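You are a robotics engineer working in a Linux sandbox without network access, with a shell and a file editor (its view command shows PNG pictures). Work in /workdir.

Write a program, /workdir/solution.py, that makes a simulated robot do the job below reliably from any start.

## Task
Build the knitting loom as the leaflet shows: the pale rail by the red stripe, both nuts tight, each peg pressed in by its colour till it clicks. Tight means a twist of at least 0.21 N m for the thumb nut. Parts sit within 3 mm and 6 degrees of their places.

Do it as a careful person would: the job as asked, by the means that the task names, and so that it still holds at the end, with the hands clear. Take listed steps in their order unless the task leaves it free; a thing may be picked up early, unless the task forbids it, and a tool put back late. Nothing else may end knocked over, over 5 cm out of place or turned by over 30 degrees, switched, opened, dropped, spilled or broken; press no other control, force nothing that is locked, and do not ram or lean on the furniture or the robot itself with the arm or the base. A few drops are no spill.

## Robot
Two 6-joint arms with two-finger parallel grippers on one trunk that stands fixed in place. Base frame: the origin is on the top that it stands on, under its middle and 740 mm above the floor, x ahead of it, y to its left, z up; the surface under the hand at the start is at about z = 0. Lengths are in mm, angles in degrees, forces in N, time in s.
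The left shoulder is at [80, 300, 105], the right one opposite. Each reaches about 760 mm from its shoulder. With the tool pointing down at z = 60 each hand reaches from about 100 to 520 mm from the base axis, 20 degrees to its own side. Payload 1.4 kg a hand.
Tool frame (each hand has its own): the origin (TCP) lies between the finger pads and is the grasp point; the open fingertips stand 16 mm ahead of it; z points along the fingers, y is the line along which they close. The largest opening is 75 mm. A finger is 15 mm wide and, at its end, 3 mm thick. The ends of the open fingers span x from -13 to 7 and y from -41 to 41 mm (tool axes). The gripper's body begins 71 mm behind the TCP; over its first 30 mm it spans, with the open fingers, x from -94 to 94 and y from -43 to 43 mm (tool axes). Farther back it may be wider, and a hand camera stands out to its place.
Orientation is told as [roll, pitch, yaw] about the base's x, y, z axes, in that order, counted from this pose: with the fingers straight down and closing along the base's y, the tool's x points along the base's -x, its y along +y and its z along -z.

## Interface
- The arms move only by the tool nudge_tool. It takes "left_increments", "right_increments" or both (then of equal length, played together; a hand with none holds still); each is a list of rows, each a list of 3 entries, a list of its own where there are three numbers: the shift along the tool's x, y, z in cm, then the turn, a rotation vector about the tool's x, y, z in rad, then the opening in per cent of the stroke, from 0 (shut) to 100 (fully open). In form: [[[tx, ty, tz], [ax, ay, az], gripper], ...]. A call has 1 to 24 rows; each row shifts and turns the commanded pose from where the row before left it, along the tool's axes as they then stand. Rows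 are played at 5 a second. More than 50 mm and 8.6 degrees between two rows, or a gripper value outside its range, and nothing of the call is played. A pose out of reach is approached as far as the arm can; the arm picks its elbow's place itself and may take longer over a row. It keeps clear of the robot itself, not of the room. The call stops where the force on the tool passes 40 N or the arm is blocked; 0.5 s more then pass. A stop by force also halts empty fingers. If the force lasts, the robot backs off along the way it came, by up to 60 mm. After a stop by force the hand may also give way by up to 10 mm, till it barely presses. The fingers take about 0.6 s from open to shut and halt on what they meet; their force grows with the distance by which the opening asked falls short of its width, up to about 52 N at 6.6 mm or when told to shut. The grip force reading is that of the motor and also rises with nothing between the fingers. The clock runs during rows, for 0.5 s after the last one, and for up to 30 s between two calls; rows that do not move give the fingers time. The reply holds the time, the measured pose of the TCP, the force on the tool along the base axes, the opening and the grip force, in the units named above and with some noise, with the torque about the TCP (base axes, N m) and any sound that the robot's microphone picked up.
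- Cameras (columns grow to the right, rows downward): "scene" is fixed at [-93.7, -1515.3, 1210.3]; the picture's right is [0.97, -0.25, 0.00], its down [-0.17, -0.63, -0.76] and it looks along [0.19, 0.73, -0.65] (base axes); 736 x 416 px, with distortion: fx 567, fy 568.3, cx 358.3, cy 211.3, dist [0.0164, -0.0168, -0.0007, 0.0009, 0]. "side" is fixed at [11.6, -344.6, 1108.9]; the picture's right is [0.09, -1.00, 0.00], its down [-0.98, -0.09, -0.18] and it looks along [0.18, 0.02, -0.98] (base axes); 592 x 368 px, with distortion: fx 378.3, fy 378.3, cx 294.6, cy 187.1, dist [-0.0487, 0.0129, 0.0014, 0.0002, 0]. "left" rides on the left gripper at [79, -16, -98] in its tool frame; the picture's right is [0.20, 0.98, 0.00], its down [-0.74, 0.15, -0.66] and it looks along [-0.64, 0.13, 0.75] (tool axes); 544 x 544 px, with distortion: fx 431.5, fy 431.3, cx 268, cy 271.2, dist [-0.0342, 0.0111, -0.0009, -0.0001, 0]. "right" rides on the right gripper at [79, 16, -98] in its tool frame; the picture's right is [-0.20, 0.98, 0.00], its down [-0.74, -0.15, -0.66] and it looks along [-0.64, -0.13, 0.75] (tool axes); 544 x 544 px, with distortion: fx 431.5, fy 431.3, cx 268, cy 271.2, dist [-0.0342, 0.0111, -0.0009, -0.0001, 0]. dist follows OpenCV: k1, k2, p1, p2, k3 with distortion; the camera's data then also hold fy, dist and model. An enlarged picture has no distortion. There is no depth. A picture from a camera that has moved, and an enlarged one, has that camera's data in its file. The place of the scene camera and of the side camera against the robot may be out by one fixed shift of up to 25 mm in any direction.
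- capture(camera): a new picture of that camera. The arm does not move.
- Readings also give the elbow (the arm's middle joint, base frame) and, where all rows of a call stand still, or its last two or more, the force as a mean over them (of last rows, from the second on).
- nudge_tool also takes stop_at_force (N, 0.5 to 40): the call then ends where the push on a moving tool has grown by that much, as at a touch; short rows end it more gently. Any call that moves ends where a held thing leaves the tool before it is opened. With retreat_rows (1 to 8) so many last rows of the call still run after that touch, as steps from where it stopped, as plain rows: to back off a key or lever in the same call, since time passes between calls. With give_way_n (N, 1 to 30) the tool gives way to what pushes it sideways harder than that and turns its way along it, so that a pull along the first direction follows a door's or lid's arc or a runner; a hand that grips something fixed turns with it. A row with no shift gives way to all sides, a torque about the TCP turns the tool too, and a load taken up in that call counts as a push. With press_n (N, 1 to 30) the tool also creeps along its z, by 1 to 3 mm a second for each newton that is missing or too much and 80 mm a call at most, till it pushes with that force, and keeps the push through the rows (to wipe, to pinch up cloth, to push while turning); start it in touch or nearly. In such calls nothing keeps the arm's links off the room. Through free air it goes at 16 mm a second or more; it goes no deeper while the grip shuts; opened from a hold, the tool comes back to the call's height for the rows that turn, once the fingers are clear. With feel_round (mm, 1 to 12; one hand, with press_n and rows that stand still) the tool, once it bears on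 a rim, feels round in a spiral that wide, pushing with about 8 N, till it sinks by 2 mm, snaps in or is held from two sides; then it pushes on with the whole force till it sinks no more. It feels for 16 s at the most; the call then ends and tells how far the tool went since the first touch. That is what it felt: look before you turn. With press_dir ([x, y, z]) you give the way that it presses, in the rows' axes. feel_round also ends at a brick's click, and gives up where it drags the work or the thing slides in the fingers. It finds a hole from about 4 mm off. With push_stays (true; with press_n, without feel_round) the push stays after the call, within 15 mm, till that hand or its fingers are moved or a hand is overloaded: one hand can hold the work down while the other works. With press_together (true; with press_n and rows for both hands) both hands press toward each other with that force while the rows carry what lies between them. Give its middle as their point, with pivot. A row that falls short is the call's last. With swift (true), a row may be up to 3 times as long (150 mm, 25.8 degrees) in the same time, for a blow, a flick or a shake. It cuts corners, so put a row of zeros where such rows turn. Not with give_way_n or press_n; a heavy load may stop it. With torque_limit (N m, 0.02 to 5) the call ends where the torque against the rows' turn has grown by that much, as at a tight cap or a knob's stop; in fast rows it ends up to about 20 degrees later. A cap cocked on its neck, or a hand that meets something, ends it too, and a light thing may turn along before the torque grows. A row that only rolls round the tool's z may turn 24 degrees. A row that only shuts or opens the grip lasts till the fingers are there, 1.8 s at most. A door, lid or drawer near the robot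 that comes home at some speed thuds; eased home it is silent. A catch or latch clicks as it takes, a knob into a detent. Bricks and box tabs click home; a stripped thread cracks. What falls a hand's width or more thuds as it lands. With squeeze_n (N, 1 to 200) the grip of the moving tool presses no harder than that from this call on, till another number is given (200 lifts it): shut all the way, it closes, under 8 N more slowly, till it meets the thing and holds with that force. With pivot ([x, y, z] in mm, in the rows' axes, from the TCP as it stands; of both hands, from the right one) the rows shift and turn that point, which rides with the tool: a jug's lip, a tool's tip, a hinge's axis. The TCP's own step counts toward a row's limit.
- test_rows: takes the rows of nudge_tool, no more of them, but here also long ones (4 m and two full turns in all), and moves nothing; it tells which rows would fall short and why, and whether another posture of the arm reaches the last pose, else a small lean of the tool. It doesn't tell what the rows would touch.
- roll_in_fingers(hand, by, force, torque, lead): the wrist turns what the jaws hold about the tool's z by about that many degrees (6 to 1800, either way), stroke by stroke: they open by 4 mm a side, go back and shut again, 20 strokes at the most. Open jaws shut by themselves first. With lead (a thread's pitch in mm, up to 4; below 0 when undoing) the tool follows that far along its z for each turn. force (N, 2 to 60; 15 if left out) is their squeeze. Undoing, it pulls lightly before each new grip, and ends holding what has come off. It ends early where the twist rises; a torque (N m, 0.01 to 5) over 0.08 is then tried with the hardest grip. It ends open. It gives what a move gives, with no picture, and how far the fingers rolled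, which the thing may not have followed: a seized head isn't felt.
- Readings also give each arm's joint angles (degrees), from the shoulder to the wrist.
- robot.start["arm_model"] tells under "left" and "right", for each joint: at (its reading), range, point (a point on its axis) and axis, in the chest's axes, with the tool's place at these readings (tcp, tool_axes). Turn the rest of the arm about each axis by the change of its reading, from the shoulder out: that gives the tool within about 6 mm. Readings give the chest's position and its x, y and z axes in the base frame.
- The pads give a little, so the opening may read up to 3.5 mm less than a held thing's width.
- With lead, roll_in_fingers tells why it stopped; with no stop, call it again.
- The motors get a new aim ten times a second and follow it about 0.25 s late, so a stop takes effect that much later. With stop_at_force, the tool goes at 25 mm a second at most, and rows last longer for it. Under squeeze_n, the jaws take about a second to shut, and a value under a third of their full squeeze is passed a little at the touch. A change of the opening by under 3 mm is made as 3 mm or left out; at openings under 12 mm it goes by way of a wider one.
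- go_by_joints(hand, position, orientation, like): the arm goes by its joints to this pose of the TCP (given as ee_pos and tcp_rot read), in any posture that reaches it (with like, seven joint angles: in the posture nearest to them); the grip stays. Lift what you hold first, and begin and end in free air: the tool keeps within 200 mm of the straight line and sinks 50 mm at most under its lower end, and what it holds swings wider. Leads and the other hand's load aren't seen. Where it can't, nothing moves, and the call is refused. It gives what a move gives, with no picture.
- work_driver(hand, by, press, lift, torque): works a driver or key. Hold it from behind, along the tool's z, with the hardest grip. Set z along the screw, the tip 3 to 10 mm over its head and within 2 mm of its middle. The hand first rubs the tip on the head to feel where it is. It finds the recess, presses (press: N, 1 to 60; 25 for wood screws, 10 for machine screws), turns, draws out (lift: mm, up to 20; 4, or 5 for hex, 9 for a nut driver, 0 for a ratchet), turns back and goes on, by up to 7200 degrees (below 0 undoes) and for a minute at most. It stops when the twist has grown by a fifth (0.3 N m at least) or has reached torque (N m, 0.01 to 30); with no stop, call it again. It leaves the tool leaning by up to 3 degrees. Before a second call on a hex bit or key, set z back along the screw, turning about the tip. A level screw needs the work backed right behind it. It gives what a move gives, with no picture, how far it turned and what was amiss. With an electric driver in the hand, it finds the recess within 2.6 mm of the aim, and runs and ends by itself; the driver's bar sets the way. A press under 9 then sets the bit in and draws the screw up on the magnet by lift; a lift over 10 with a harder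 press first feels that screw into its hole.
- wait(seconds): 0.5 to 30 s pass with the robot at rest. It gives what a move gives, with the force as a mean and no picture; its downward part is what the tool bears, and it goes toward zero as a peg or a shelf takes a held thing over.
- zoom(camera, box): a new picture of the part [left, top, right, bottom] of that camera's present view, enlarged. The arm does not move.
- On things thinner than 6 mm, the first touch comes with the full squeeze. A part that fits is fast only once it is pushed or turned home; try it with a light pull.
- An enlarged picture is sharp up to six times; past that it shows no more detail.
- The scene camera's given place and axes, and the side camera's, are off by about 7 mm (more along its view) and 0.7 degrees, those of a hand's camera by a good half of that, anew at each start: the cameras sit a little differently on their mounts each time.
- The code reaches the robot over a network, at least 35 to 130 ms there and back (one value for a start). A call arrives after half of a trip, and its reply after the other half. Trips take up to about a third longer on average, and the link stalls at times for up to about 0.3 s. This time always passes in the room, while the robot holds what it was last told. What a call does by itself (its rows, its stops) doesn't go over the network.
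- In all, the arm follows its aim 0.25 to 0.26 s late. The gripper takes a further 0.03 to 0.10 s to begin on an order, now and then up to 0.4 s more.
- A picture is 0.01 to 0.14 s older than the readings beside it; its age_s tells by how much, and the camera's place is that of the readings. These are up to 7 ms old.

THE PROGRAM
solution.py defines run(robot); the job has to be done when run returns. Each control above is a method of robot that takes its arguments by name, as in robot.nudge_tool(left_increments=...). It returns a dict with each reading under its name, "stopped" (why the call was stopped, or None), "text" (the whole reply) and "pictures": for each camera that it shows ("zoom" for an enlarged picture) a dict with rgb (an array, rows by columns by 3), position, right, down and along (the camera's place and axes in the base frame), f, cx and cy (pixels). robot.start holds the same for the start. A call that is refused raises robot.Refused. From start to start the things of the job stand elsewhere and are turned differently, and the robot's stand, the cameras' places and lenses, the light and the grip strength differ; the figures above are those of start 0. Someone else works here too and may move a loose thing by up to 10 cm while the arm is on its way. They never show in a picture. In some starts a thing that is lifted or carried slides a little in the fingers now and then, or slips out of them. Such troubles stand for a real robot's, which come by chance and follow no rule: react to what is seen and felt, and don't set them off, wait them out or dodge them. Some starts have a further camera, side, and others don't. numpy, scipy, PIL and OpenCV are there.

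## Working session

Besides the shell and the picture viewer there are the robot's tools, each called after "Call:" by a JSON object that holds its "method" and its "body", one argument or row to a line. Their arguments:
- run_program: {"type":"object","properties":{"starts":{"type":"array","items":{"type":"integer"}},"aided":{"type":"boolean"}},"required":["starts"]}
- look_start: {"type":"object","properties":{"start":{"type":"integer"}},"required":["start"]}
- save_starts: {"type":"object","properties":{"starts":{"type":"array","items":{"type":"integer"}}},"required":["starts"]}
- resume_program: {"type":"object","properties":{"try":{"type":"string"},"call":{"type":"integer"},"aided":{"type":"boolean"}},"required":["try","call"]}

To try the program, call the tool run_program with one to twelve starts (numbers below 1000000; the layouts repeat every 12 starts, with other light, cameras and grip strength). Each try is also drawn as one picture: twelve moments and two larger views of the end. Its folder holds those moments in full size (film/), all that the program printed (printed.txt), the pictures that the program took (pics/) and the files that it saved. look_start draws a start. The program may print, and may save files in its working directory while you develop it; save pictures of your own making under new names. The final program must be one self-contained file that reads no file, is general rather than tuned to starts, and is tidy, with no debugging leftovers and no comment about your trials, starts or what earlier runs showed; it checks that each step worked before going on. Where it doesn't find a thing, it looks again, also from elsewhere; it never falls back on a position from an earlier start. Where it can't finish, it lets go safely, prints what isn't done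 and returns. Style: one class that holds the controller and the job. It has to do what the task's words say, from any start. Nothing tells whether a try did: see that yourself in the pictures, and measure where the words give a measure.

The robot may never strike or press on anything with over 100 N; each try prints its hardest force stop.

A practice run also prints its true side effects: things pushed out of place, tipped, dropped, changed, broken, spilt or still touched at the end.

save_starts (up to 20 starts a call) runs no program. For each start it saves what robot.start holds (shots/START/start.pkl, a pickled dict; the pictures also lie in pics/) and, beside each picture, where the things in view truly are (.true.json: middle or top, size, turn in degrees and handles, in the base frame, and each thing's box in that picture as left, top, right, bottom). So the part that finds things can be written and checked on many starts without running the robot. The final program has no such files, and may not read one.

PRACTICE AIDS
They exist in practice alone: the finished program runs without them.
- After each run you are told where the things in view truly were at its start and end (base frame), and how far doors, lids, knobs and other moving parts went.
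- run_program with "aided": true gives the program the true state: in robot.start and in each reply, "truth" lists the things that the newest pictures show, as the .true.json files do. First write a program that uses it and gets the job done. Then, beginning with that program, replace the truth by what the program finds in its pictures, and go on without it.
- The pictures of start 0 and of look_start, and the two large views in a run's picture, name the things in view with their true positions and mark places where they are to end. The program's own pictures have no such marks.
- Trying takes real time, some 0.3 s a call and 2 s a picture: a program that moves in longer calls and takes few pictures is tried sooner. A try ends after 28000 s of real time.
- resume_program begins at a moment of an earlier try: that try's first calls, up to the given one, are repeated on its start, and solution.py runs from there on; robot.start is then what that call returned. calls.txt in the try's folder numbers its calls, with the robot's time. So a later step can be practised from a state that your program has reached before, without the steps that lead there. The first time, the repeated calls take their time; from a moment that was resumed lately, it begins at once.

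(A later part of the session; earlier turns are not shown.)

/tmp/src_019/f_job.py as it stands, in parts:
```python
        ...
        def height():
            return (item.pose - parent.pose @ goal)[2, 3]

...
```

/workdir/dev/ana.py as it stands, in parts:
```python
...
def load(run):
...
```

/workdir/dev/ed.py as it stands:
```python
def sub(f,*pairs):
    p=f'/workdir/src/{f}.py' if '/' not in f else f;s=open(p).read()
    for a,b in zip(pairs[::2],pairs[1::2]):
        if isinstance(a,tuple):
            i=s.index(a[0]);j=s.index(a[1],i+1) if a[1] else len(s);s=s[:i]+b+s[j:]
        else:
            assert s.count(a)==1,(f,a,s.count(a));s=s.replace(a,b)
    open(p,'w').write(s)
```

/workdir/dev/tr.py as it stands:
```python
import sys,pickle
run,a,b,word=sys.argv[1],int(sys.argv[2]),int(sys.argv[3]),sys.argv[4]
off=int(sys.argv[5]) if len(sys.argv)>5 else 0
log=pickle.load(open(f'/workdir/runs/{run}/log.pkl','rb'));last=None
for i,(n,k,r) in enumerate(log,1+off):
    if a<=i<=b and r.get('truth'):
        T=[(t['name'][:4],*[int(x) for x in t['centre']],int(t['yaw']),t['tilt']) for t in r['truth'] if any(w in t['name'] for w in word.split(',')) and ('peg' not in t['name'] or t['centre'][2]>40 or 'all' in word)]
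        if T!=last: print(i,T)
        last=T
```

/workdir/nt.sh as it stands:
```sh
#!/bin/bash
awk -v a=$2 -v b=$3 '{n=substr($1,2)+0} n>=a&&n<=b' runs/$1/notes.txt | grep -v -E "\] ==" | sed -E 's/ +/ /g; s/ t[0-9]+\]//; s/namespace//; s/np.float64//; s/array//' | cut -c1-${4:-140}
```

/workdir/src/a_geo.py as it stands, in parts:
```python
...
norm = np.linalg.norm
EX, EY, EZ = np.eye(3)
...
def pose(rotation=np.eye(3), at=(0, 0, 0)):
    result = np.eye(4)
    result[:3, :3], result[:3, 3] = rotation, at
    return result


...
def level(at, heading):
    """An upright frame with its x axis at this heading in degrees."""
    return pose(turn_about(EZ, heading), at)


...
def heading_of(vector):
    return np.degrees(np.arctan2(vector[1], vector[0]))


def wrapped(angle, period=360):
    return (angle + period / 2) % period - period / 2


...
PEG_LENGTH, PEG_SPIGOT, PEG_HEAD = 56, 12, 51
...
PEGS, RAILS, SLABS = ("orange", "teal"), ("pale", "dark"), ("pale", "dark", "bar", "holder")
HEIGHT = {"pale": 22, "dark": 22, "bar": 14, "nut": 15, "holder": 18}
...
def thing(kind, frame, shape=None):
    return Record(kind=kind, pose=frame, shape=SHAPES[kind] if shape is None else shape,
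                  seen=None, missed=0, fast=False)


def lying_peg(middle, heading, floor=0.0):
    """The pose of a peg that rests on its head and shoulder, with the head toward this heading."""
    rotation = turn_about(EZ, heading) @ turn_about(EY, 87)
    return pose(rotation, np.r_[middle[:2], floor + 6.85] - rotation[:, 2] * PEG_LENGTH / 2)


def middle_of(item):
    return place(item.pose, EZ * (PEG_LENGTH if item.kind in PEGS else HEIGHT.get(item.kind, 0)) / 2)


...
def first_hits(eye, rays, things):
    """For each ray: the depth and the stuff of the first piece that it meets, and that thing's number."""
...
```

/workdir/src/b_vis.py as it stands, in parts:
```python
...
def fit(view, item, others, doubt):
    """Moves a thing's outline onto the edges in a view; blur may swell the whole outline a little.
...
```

View /workdir/v/a.png

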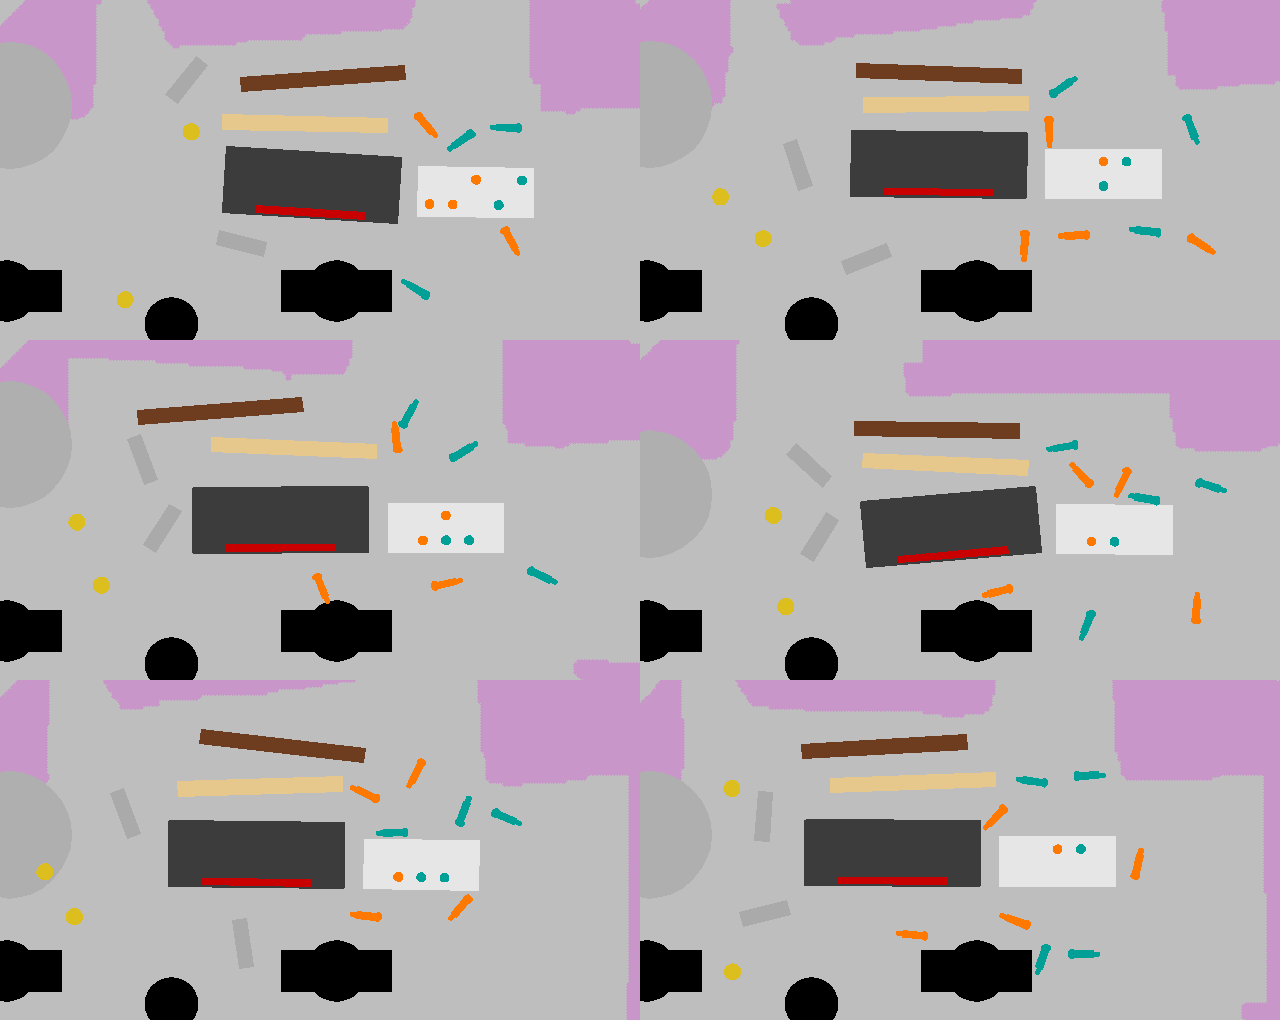

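```bash
cd /workdir && cp -r src /tmp/src_023 && cat > /tmp/p1.py <<'E'
import sys; sys.path.insert(0,'/workdir/dev')
from ed import sub
sub('a_geo',
'''                  seen=None, missed=0, fast=False)''','''                  seen=None, missed=0, fast=False, tried=[])''',
('def resting(kind, frame):','def first_hits'),'''def resting(kind, frame, floor=0.0):
    """The nearest pose in which the thing lies on a floor of this height."""
    if kind in PEGS:
        return lying_peg(middle_of(thing(kind, frame)), heading_of(frame[:3, 2]), floor)
    return level((*frame[:2, 3], floor), heading_of(frame[:3, 0]))


''',
'''def fixtures_of(start):''','''def floor_under(item, supports):
    """The height of what lies under the middle part of a thing."""
    along = item.pose[:3, 2 if item.kind in PEGS else 0]
    spots = [np.r_[(middle_of(item) + shift * along)[:2], 200] for shift in (-16, 0, 16)]
    return max(0, *(200 - first_hits(spot, -EZ[None], supports)[0][0] for spot in spots))


def fixtures_of(start):''',
'''    return enough



GRIP''','''    return enough


# ---------------------------------------------------------------- the grips and the steps

GRIP''',
'''def leaflet():''','''def alike(one, other):
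    return one.lean == other.lean and norm(np.subtract(one.spot, other.spot)) < 5 and abs(wrapped(one.heading - other.heading)) < 50


def leaflet():''',
'''                       HEIGHT[rail] - PEG_SPIGOT, PEG_SPIGOT)''','''                       HEIGHT[rail] - PEG_SPIGOT, PEG_SPIGOT)


def finished_loom(stand):
    """The parts as they will sit on the stand in the end."""
    parts = {"stand": stand}
    for step in leaflet():
        parts[step.kind] = thing(step.kind, parts[step.on].pose @ level((*step.seat, step.height), step.headings[0]))
        yield parts[step.kind]''')
sub('b_vis',
'''    fits = [fit(view, thing(kind, guess), others, doubt) for guess in guesses]
''','''    supports, guesses = [item for item in others if item.kind in SUPPORTS], [thing(kind, guess) for guess in guesses]
    if kind not in SUPPORTS:
        guesses = [guess for guess in guesses if abs(floor_under(guess, supports) - floor) < 1 or not floor]
    fits = [fit(view, guess, others, doubt) for guess in guesses]
''')
E
grep -n "SLABS =" src/a_geo.py; python3 - <<'E'
import pickle
log=pickle.load(open('/workdir/runs/023_start128/log.pkl','rb'))
for i in range(338,366):
    n,k,r=log[i-1]
    if n=='nudge_tool': print(i,len(k['right_increments']),r['t'],r['right_ee_pos'],r['right_width'])
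print(log[362][2]['text'][:900])
E
./nt.sh 023_start128 340 362
```

```text
174:PEGS, RAILS, SLABS = ("orange", "teal"), ("pale", "dark"), ("pale", "dark", "bar", "holder")
339 3 505.8 [259.9, 176.1, 54.1] 43.9
340 9 508.2 [258.4, 178.7, 55.1] 43.9
342 2 509.6 [260.6, 181.7, 51.3] 43.9
343 3 510.9 [267.1, 187.0, 38.9] 43.9
344 2 512.1 [267.6, 187.4, 38.6] 28.1
345 3 513.4 [254.2, 179.9, 61.2] 28.1
347 8 516.0 [191.1, 72.1, 57.1] 28.1
348 2 517.1 [189.3, 80.8, 43.4] 28.1
349 2 518.1 [190.1, 83.3, 40.2] 28.1
350 2 519.2 [190.5, 84.9, 36.8] 28.1
351 2 520.2 [190.0, 85.4, 35.0] 40.3
352 3 521.5 [190.0, 73.5, 63.2] 40.3
354 9 524.3 [194.4, 86.7, 78.5] 74.9
357 3 526.1 [193.8, 82.7, 47.8] 42.9
358 9 528.6 [194.8, 84.1, 47.3] 42.9
360 2 529.9 [193.3, 86.7, 44.2] 42.9
361 3 531.1 [192.3, 85.7, 25.2] 42.9
362 2 532.4 [192.4, 86.3, 25.1] 28.7
363 3 533.8 [192.3, 84.4, 55.6] 0.0
364 3 535.0 [192.0, 83.8, 55.4] 0.0
365 2 536.2 [191.9, 83.7, 55.4] 11.9
t: 533.8
left_ee_pos: [399.2, 296.7, 136.4]
left_tcp_rot: [-0.5, -0.4, 0.6]
left_force: [0.1, -1.0, -0.1]
left_torque: [0.0, -0.05, -0.01]
left_width: 74.9
left_gripper_force: 0.1
left_joint angles: [0.2, 25.0, 0.0, 71.4, 83.2, 89.5, 0.8]
left_elbow: [191.9, 299.2, 344.0]
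right_ee_pos: [192.3, 84.4, 55.6]
right_tcp_rot: [2.4, -4.1, 41.3]
right_force: [0.9, -0.1, -2.5]
right_torque: [0.02, -0.02, 0.03]
right_width: 0.0
right_gripper_force: 41.0
right_joint angles: [68.1, 35.7, 0.0, 72.9, 66.7, 89.7, 26.7]
right_elbow: [125.0, -138.8, 318.9]
right joints allow a turn about the tool's z of: [90.0, -150.0]
chest position: [0.1, 0.1, 105.0]
chest axes: [[1.0, 0.0, 0.0], [0.0, 1.0, 0.0], [0.0, 0.0, 1.0]]
stopped in row 3 (right hand): the held thing left the tool; the commanded pose is now the measured one
[343 at grip [ 0.56 0.17 1.63 0.31 -0.16 0.13] [-3.4, -5.8, -0.7]
[346 held 28.1 [ 1.76 -0.36 11.68] [-0.48 0. -0.88]
[346 put down [179.64 67.27 23.25]
[353 pick nut [183.12 69.77 7.51] (spot=([ 0., 0., 12.]), heading=40, width=29.5, lean=0, opening=43.5, direct=True, cost=(0.0))
[361 at grip [-0.47 0.31 -1.3 0.01 -0.13 0.29] [1.2, -0.7, 1.3]
```

```bash
cd /workdir && grep -E " press |snap|\] left (orange|teal)" runs/023_start123/notes.txt | sed -E 's/ +/ /g; s/ t[0-9]+\]//' | cut -c1-110 | sed -n '1,22p'; for d in runs/023_start*; do grep -E "\] in (orange|teal)|snap|\] left (orange|teal)" $d/notes.txt | awk '/\] in /{e=1} /snap/{s=1} /left/{if(e) printf "%s",(s?"S":"-"); e=0;s=0} END{printf " "}'; done; echo; grep -h swivelled runs/023_start*/notes.txt | sed -E 's/.*swivelled //; s/[][]//g' | awk '{printf "%.0f/%.0f(%.1f,%.1f) ", atan2(-$5,-$7)*57.3, $6*57.3,$2,$4}'
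```

```text
[451 press 5.86 [ 0.23 0.41 6.25 -0.15 -0.07] [ 0.01 0.32 -0.01] 6.5
[452 press 4.36 [ 0.11 -0.18 5.06 -0.15 -0.07] [-0.05 0.07 0.01] 9.4
[453 press 2.86 [ 0.14 -0.32 4.14 -0.25 -0.06] [-0.04 0.24 0. ] 11.6
[454 press 1.36 [ 0.2 0.69 3.03 -0.25 -0.06] [ 0.01 0.5 -0.01] 15.4
[455 press -0.14 [ 0.11 0.59 0.64 -0.15 -0.07] [ 0.03 0.06 -0.01] 13.5
[456 !! nudge_tool ['heard: snap']
[456 press -1.64 [ 0. -0.61 -0.13 -0.05 -0.07] [ 0.05 -0.31 -0. ] 13.0
[460 left teal True True [-0.03 0.21 0.65 0.56 -0.01 0. ]
[484 press 6.17 [ 0.1 -0.54 6.95 0.1 0.04] [-0.1 -0.17 0.01] 4.7
[485 press 4.67 [ 0.14 -0.41 5.05 0.1 0.04] [-0.23 0.18 0.04] 8.0
[486 press 3.17 [ 0.04 -0.12 4.85 0.1 0.04] [-0.4 0.44 0.07] 8.3
[487 press 1.67 [0.19 0.05 3.54 0.1 0.04] [-0.49 0.49 0.08] 12.1
[488 press 0.17 [0.11 0.24 2.04 0.1 0.04] [-0.68 0.43 0.11] 11.7
[489 !! nudge_tool ['heard: snap']
[489 press -1.33 [0.28 0.31 0.63 0.1 0.05] [-0.82 0.23 0.13] 11.0
[493 left orange True True [-0.06 0.13 1.12 0.61 0.04 0. ]
[520 press 5.02 [ 0.43 0.2 6.03 -0.06 0.02] [-0.24 -0.06 0.03] 8.7
[521 press 3.52 [ 0.35 0.39 4.93 -0.06 0.02] [-0.5 -0.21 0.07] 10.7
[522 press 2.02 [ 0.2 0.14 3.7 -0.25 0.02] [-0.71 -0.49 0.09] 11.4
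[523 press 0.52 [ 0.4 0.18 3.28 -0.35 0.02] [-0.7 -0.6 0.08] 14.7
[524 press -0.98 [ 0.55 -0.35 1.37 -0.45 0.02] [-0.76 -0.74 0.09] 13.2
[525 !! nudge_tool ['heard: snap']
SSSSSS   SSSSSSSSSS SSSSSS SSSSSSSSSS SSSSSS SSSSSS SSSSSSSSS  SSS---SSS  
9/1(-0.0,10.4) 10/-2(-0.8,9.0) 13/0(-1.8,9.1) 10/0(0.2,9.8) 10/1(0.3,9.6) 9/-1(-0.2,7.9) 13/-0(-0.1,10.6) 10/0(-0.8,9.6) 10/1(0.3,11.4) 11/3(-0.2,10.4) 13/1(-1.2,10.8) 10/1(-0.7,11.6) 11/2(0.7,10.6) 13/0(-0.3,13.3) 13/1(0.0,9.4) 10/2(-1.1,10.3) 10/1(1.3,9.7) 10/1(-0.7,11.3) 12/-1(-0.9,9.5) 13/2(-0.7,9.7) 9/1(-0.3,11.3) 11/-1(0.3,9.7) 12/3(1.0,10.9) 16/-1(-0.8,9.6) 12/2(0.0,11.7) 13/-1(0.2,9.3) 10/-1(-0.1,10.4) 12/1(0.4,10.5) 12/0(0.8,9.9) 11/2(0.6,10.3) 9/-1(1.0,10.2) 9/-2(-2.5,12.8) 10/-2(0.3,9.6) 14/-2(0.5,8.7) 
```

```bash
cd /workdir && ./nt.sh 023_start130 566 613 120; python3 dev/tr.py 023_start130 560 612 orange | cut -c1-200 | tail -12
```

```text
[566 sw [-1.11 0.36 -0.39 0.22 -0.03 -0.03] 15.0 [4.8, 0.7, -1.0]
[567 sw [ 1.2 0.73 -1.01 0.18 -0.24 -0.01] 15.0 [5.6, 0.3, -0.2]
[568 sw [ 3.66 0.52 -0.79 0.39 -0.84 -0.06] 15.0 [5.0, -0.3, 0.3]
[569 sw [ 4.76 0.31 -0.88 0.2 -1.4 -0.18] 15.0 [4.6, 0.3, 0.6]
[570 sw [-0.74 -2.43 -0.13 -0.3 -0.14 0.34] 15.0 [-2.8, -0.2, -1.1]
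[574 TROUBLE the held part doesn't show in the fingers
[587 in orange [-0.47 -0.25 9.86 0.05 -0.01] -0.2
[588 in orange [ 0.01 -0.28 7.18 -0.04 -0. ] 0.6
[589 press 5.18 [-0.63 0.53 5.56 0.06 -0. ] [ 0.02 0.2 -0. ] 2.2
[590 press 3.68 [-0.42 -0.44 5.24 0.26 -0.02] [ 0.42 -0.17 -0.04] 7.8
[591 press 2.18 [-0.41 -0.4 4.91 0.45 -0.04] [ 0.56 0.15 -0.05] 10.1
[592 press 0.68 [-0.53 0.47 4.51 0.35 -0.03] [ 0.57 0.46 -0.05] 15.3
[593 press -0.82 [-0.25 -0.39 4.38 0.66 0.05] [ 0.72 0.15 -0.07] 19.1
[594 press -2.32 [-0.32 -0.09 4.08 0.66 0.05] [ 0.48 0.39 -0.05] 21.9
[595 press -3.82 [0.26 0.06 3.19 0.56 0.06] [ 0.3 0.42 -0.03] 23.3
[596 press -5.32 [ 1.39 0.58 1.71 0.36 -0.03] [-0.23 0.34 0.02] 26.3
[597 press -6.82 [ 1.82 0.38 0.06 0.06 -0.01] [-1.43 -0.05 0.12] 25.0
[598 press -8.32 [ 1.92 0.1 -0.4 -0.24 -0.09] [-2.74 -0.3 0.22] 27.5
[599 press -9.82 [ 1.58 -0.29 -0.78 -0.34 -0.09] [-3.93 -0.31 0.31] 31.3
[603 left orange False False [-0. 0.01 4.32 0. -0. 0. ]
[603 pick orange [ 298.66 -195.3 76.22] (spot=([ 0., 0., 51.]), heading=0, width=16, lean=8, opening=30, direct=True, co
[613 TROUBLE a orange part was not where it had been
580 [('oran', 308, -111, 72, -169, 1), ('oran', 304, -192, 99, -144, 6)]
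583 [('oran', 308, -111, 72, -169, 1), ('oran', 306, -191, 98, -143, 6)]
584 [('oran', 308, -111, 72, -169, 1), ('oran', 308, -191, 97, -142, 6)]
585 [('oran', 308, -111, 72, -169, 1), ('oran', 306, -191, 93, -142, 6)]
586 [('oran', 308, -111, 72, -169, 1), ('oran', 308, -191, 91, -142, 6)]
587 [('oran', 308, -111, 72, -169, 1), ('oran', 307, -191, 88, -142, 6)]
588 [('oran', 308, -111, 72, -169, 1), ('oran', 307, -191, 85, -142, 6)]
589 [('oran', 308, -111, 72, -169, 1), ('oran', 307, -191, 84, -142, 6)]
591 [('oran', 308, -111, 72, -169, 1), ('oran', 307, -191, 84, -142, 5)]
598 [('oran', 308, -111, 72, -169, 0), ('oran', 307, -191, 84, -142, 5)]
600 [('oran', 308, -111, 72, -169, 0), ('oran', 307, -191, 84, -142, 6)]
601 [('oran', 308, -111, 72, -169, 0)]
```

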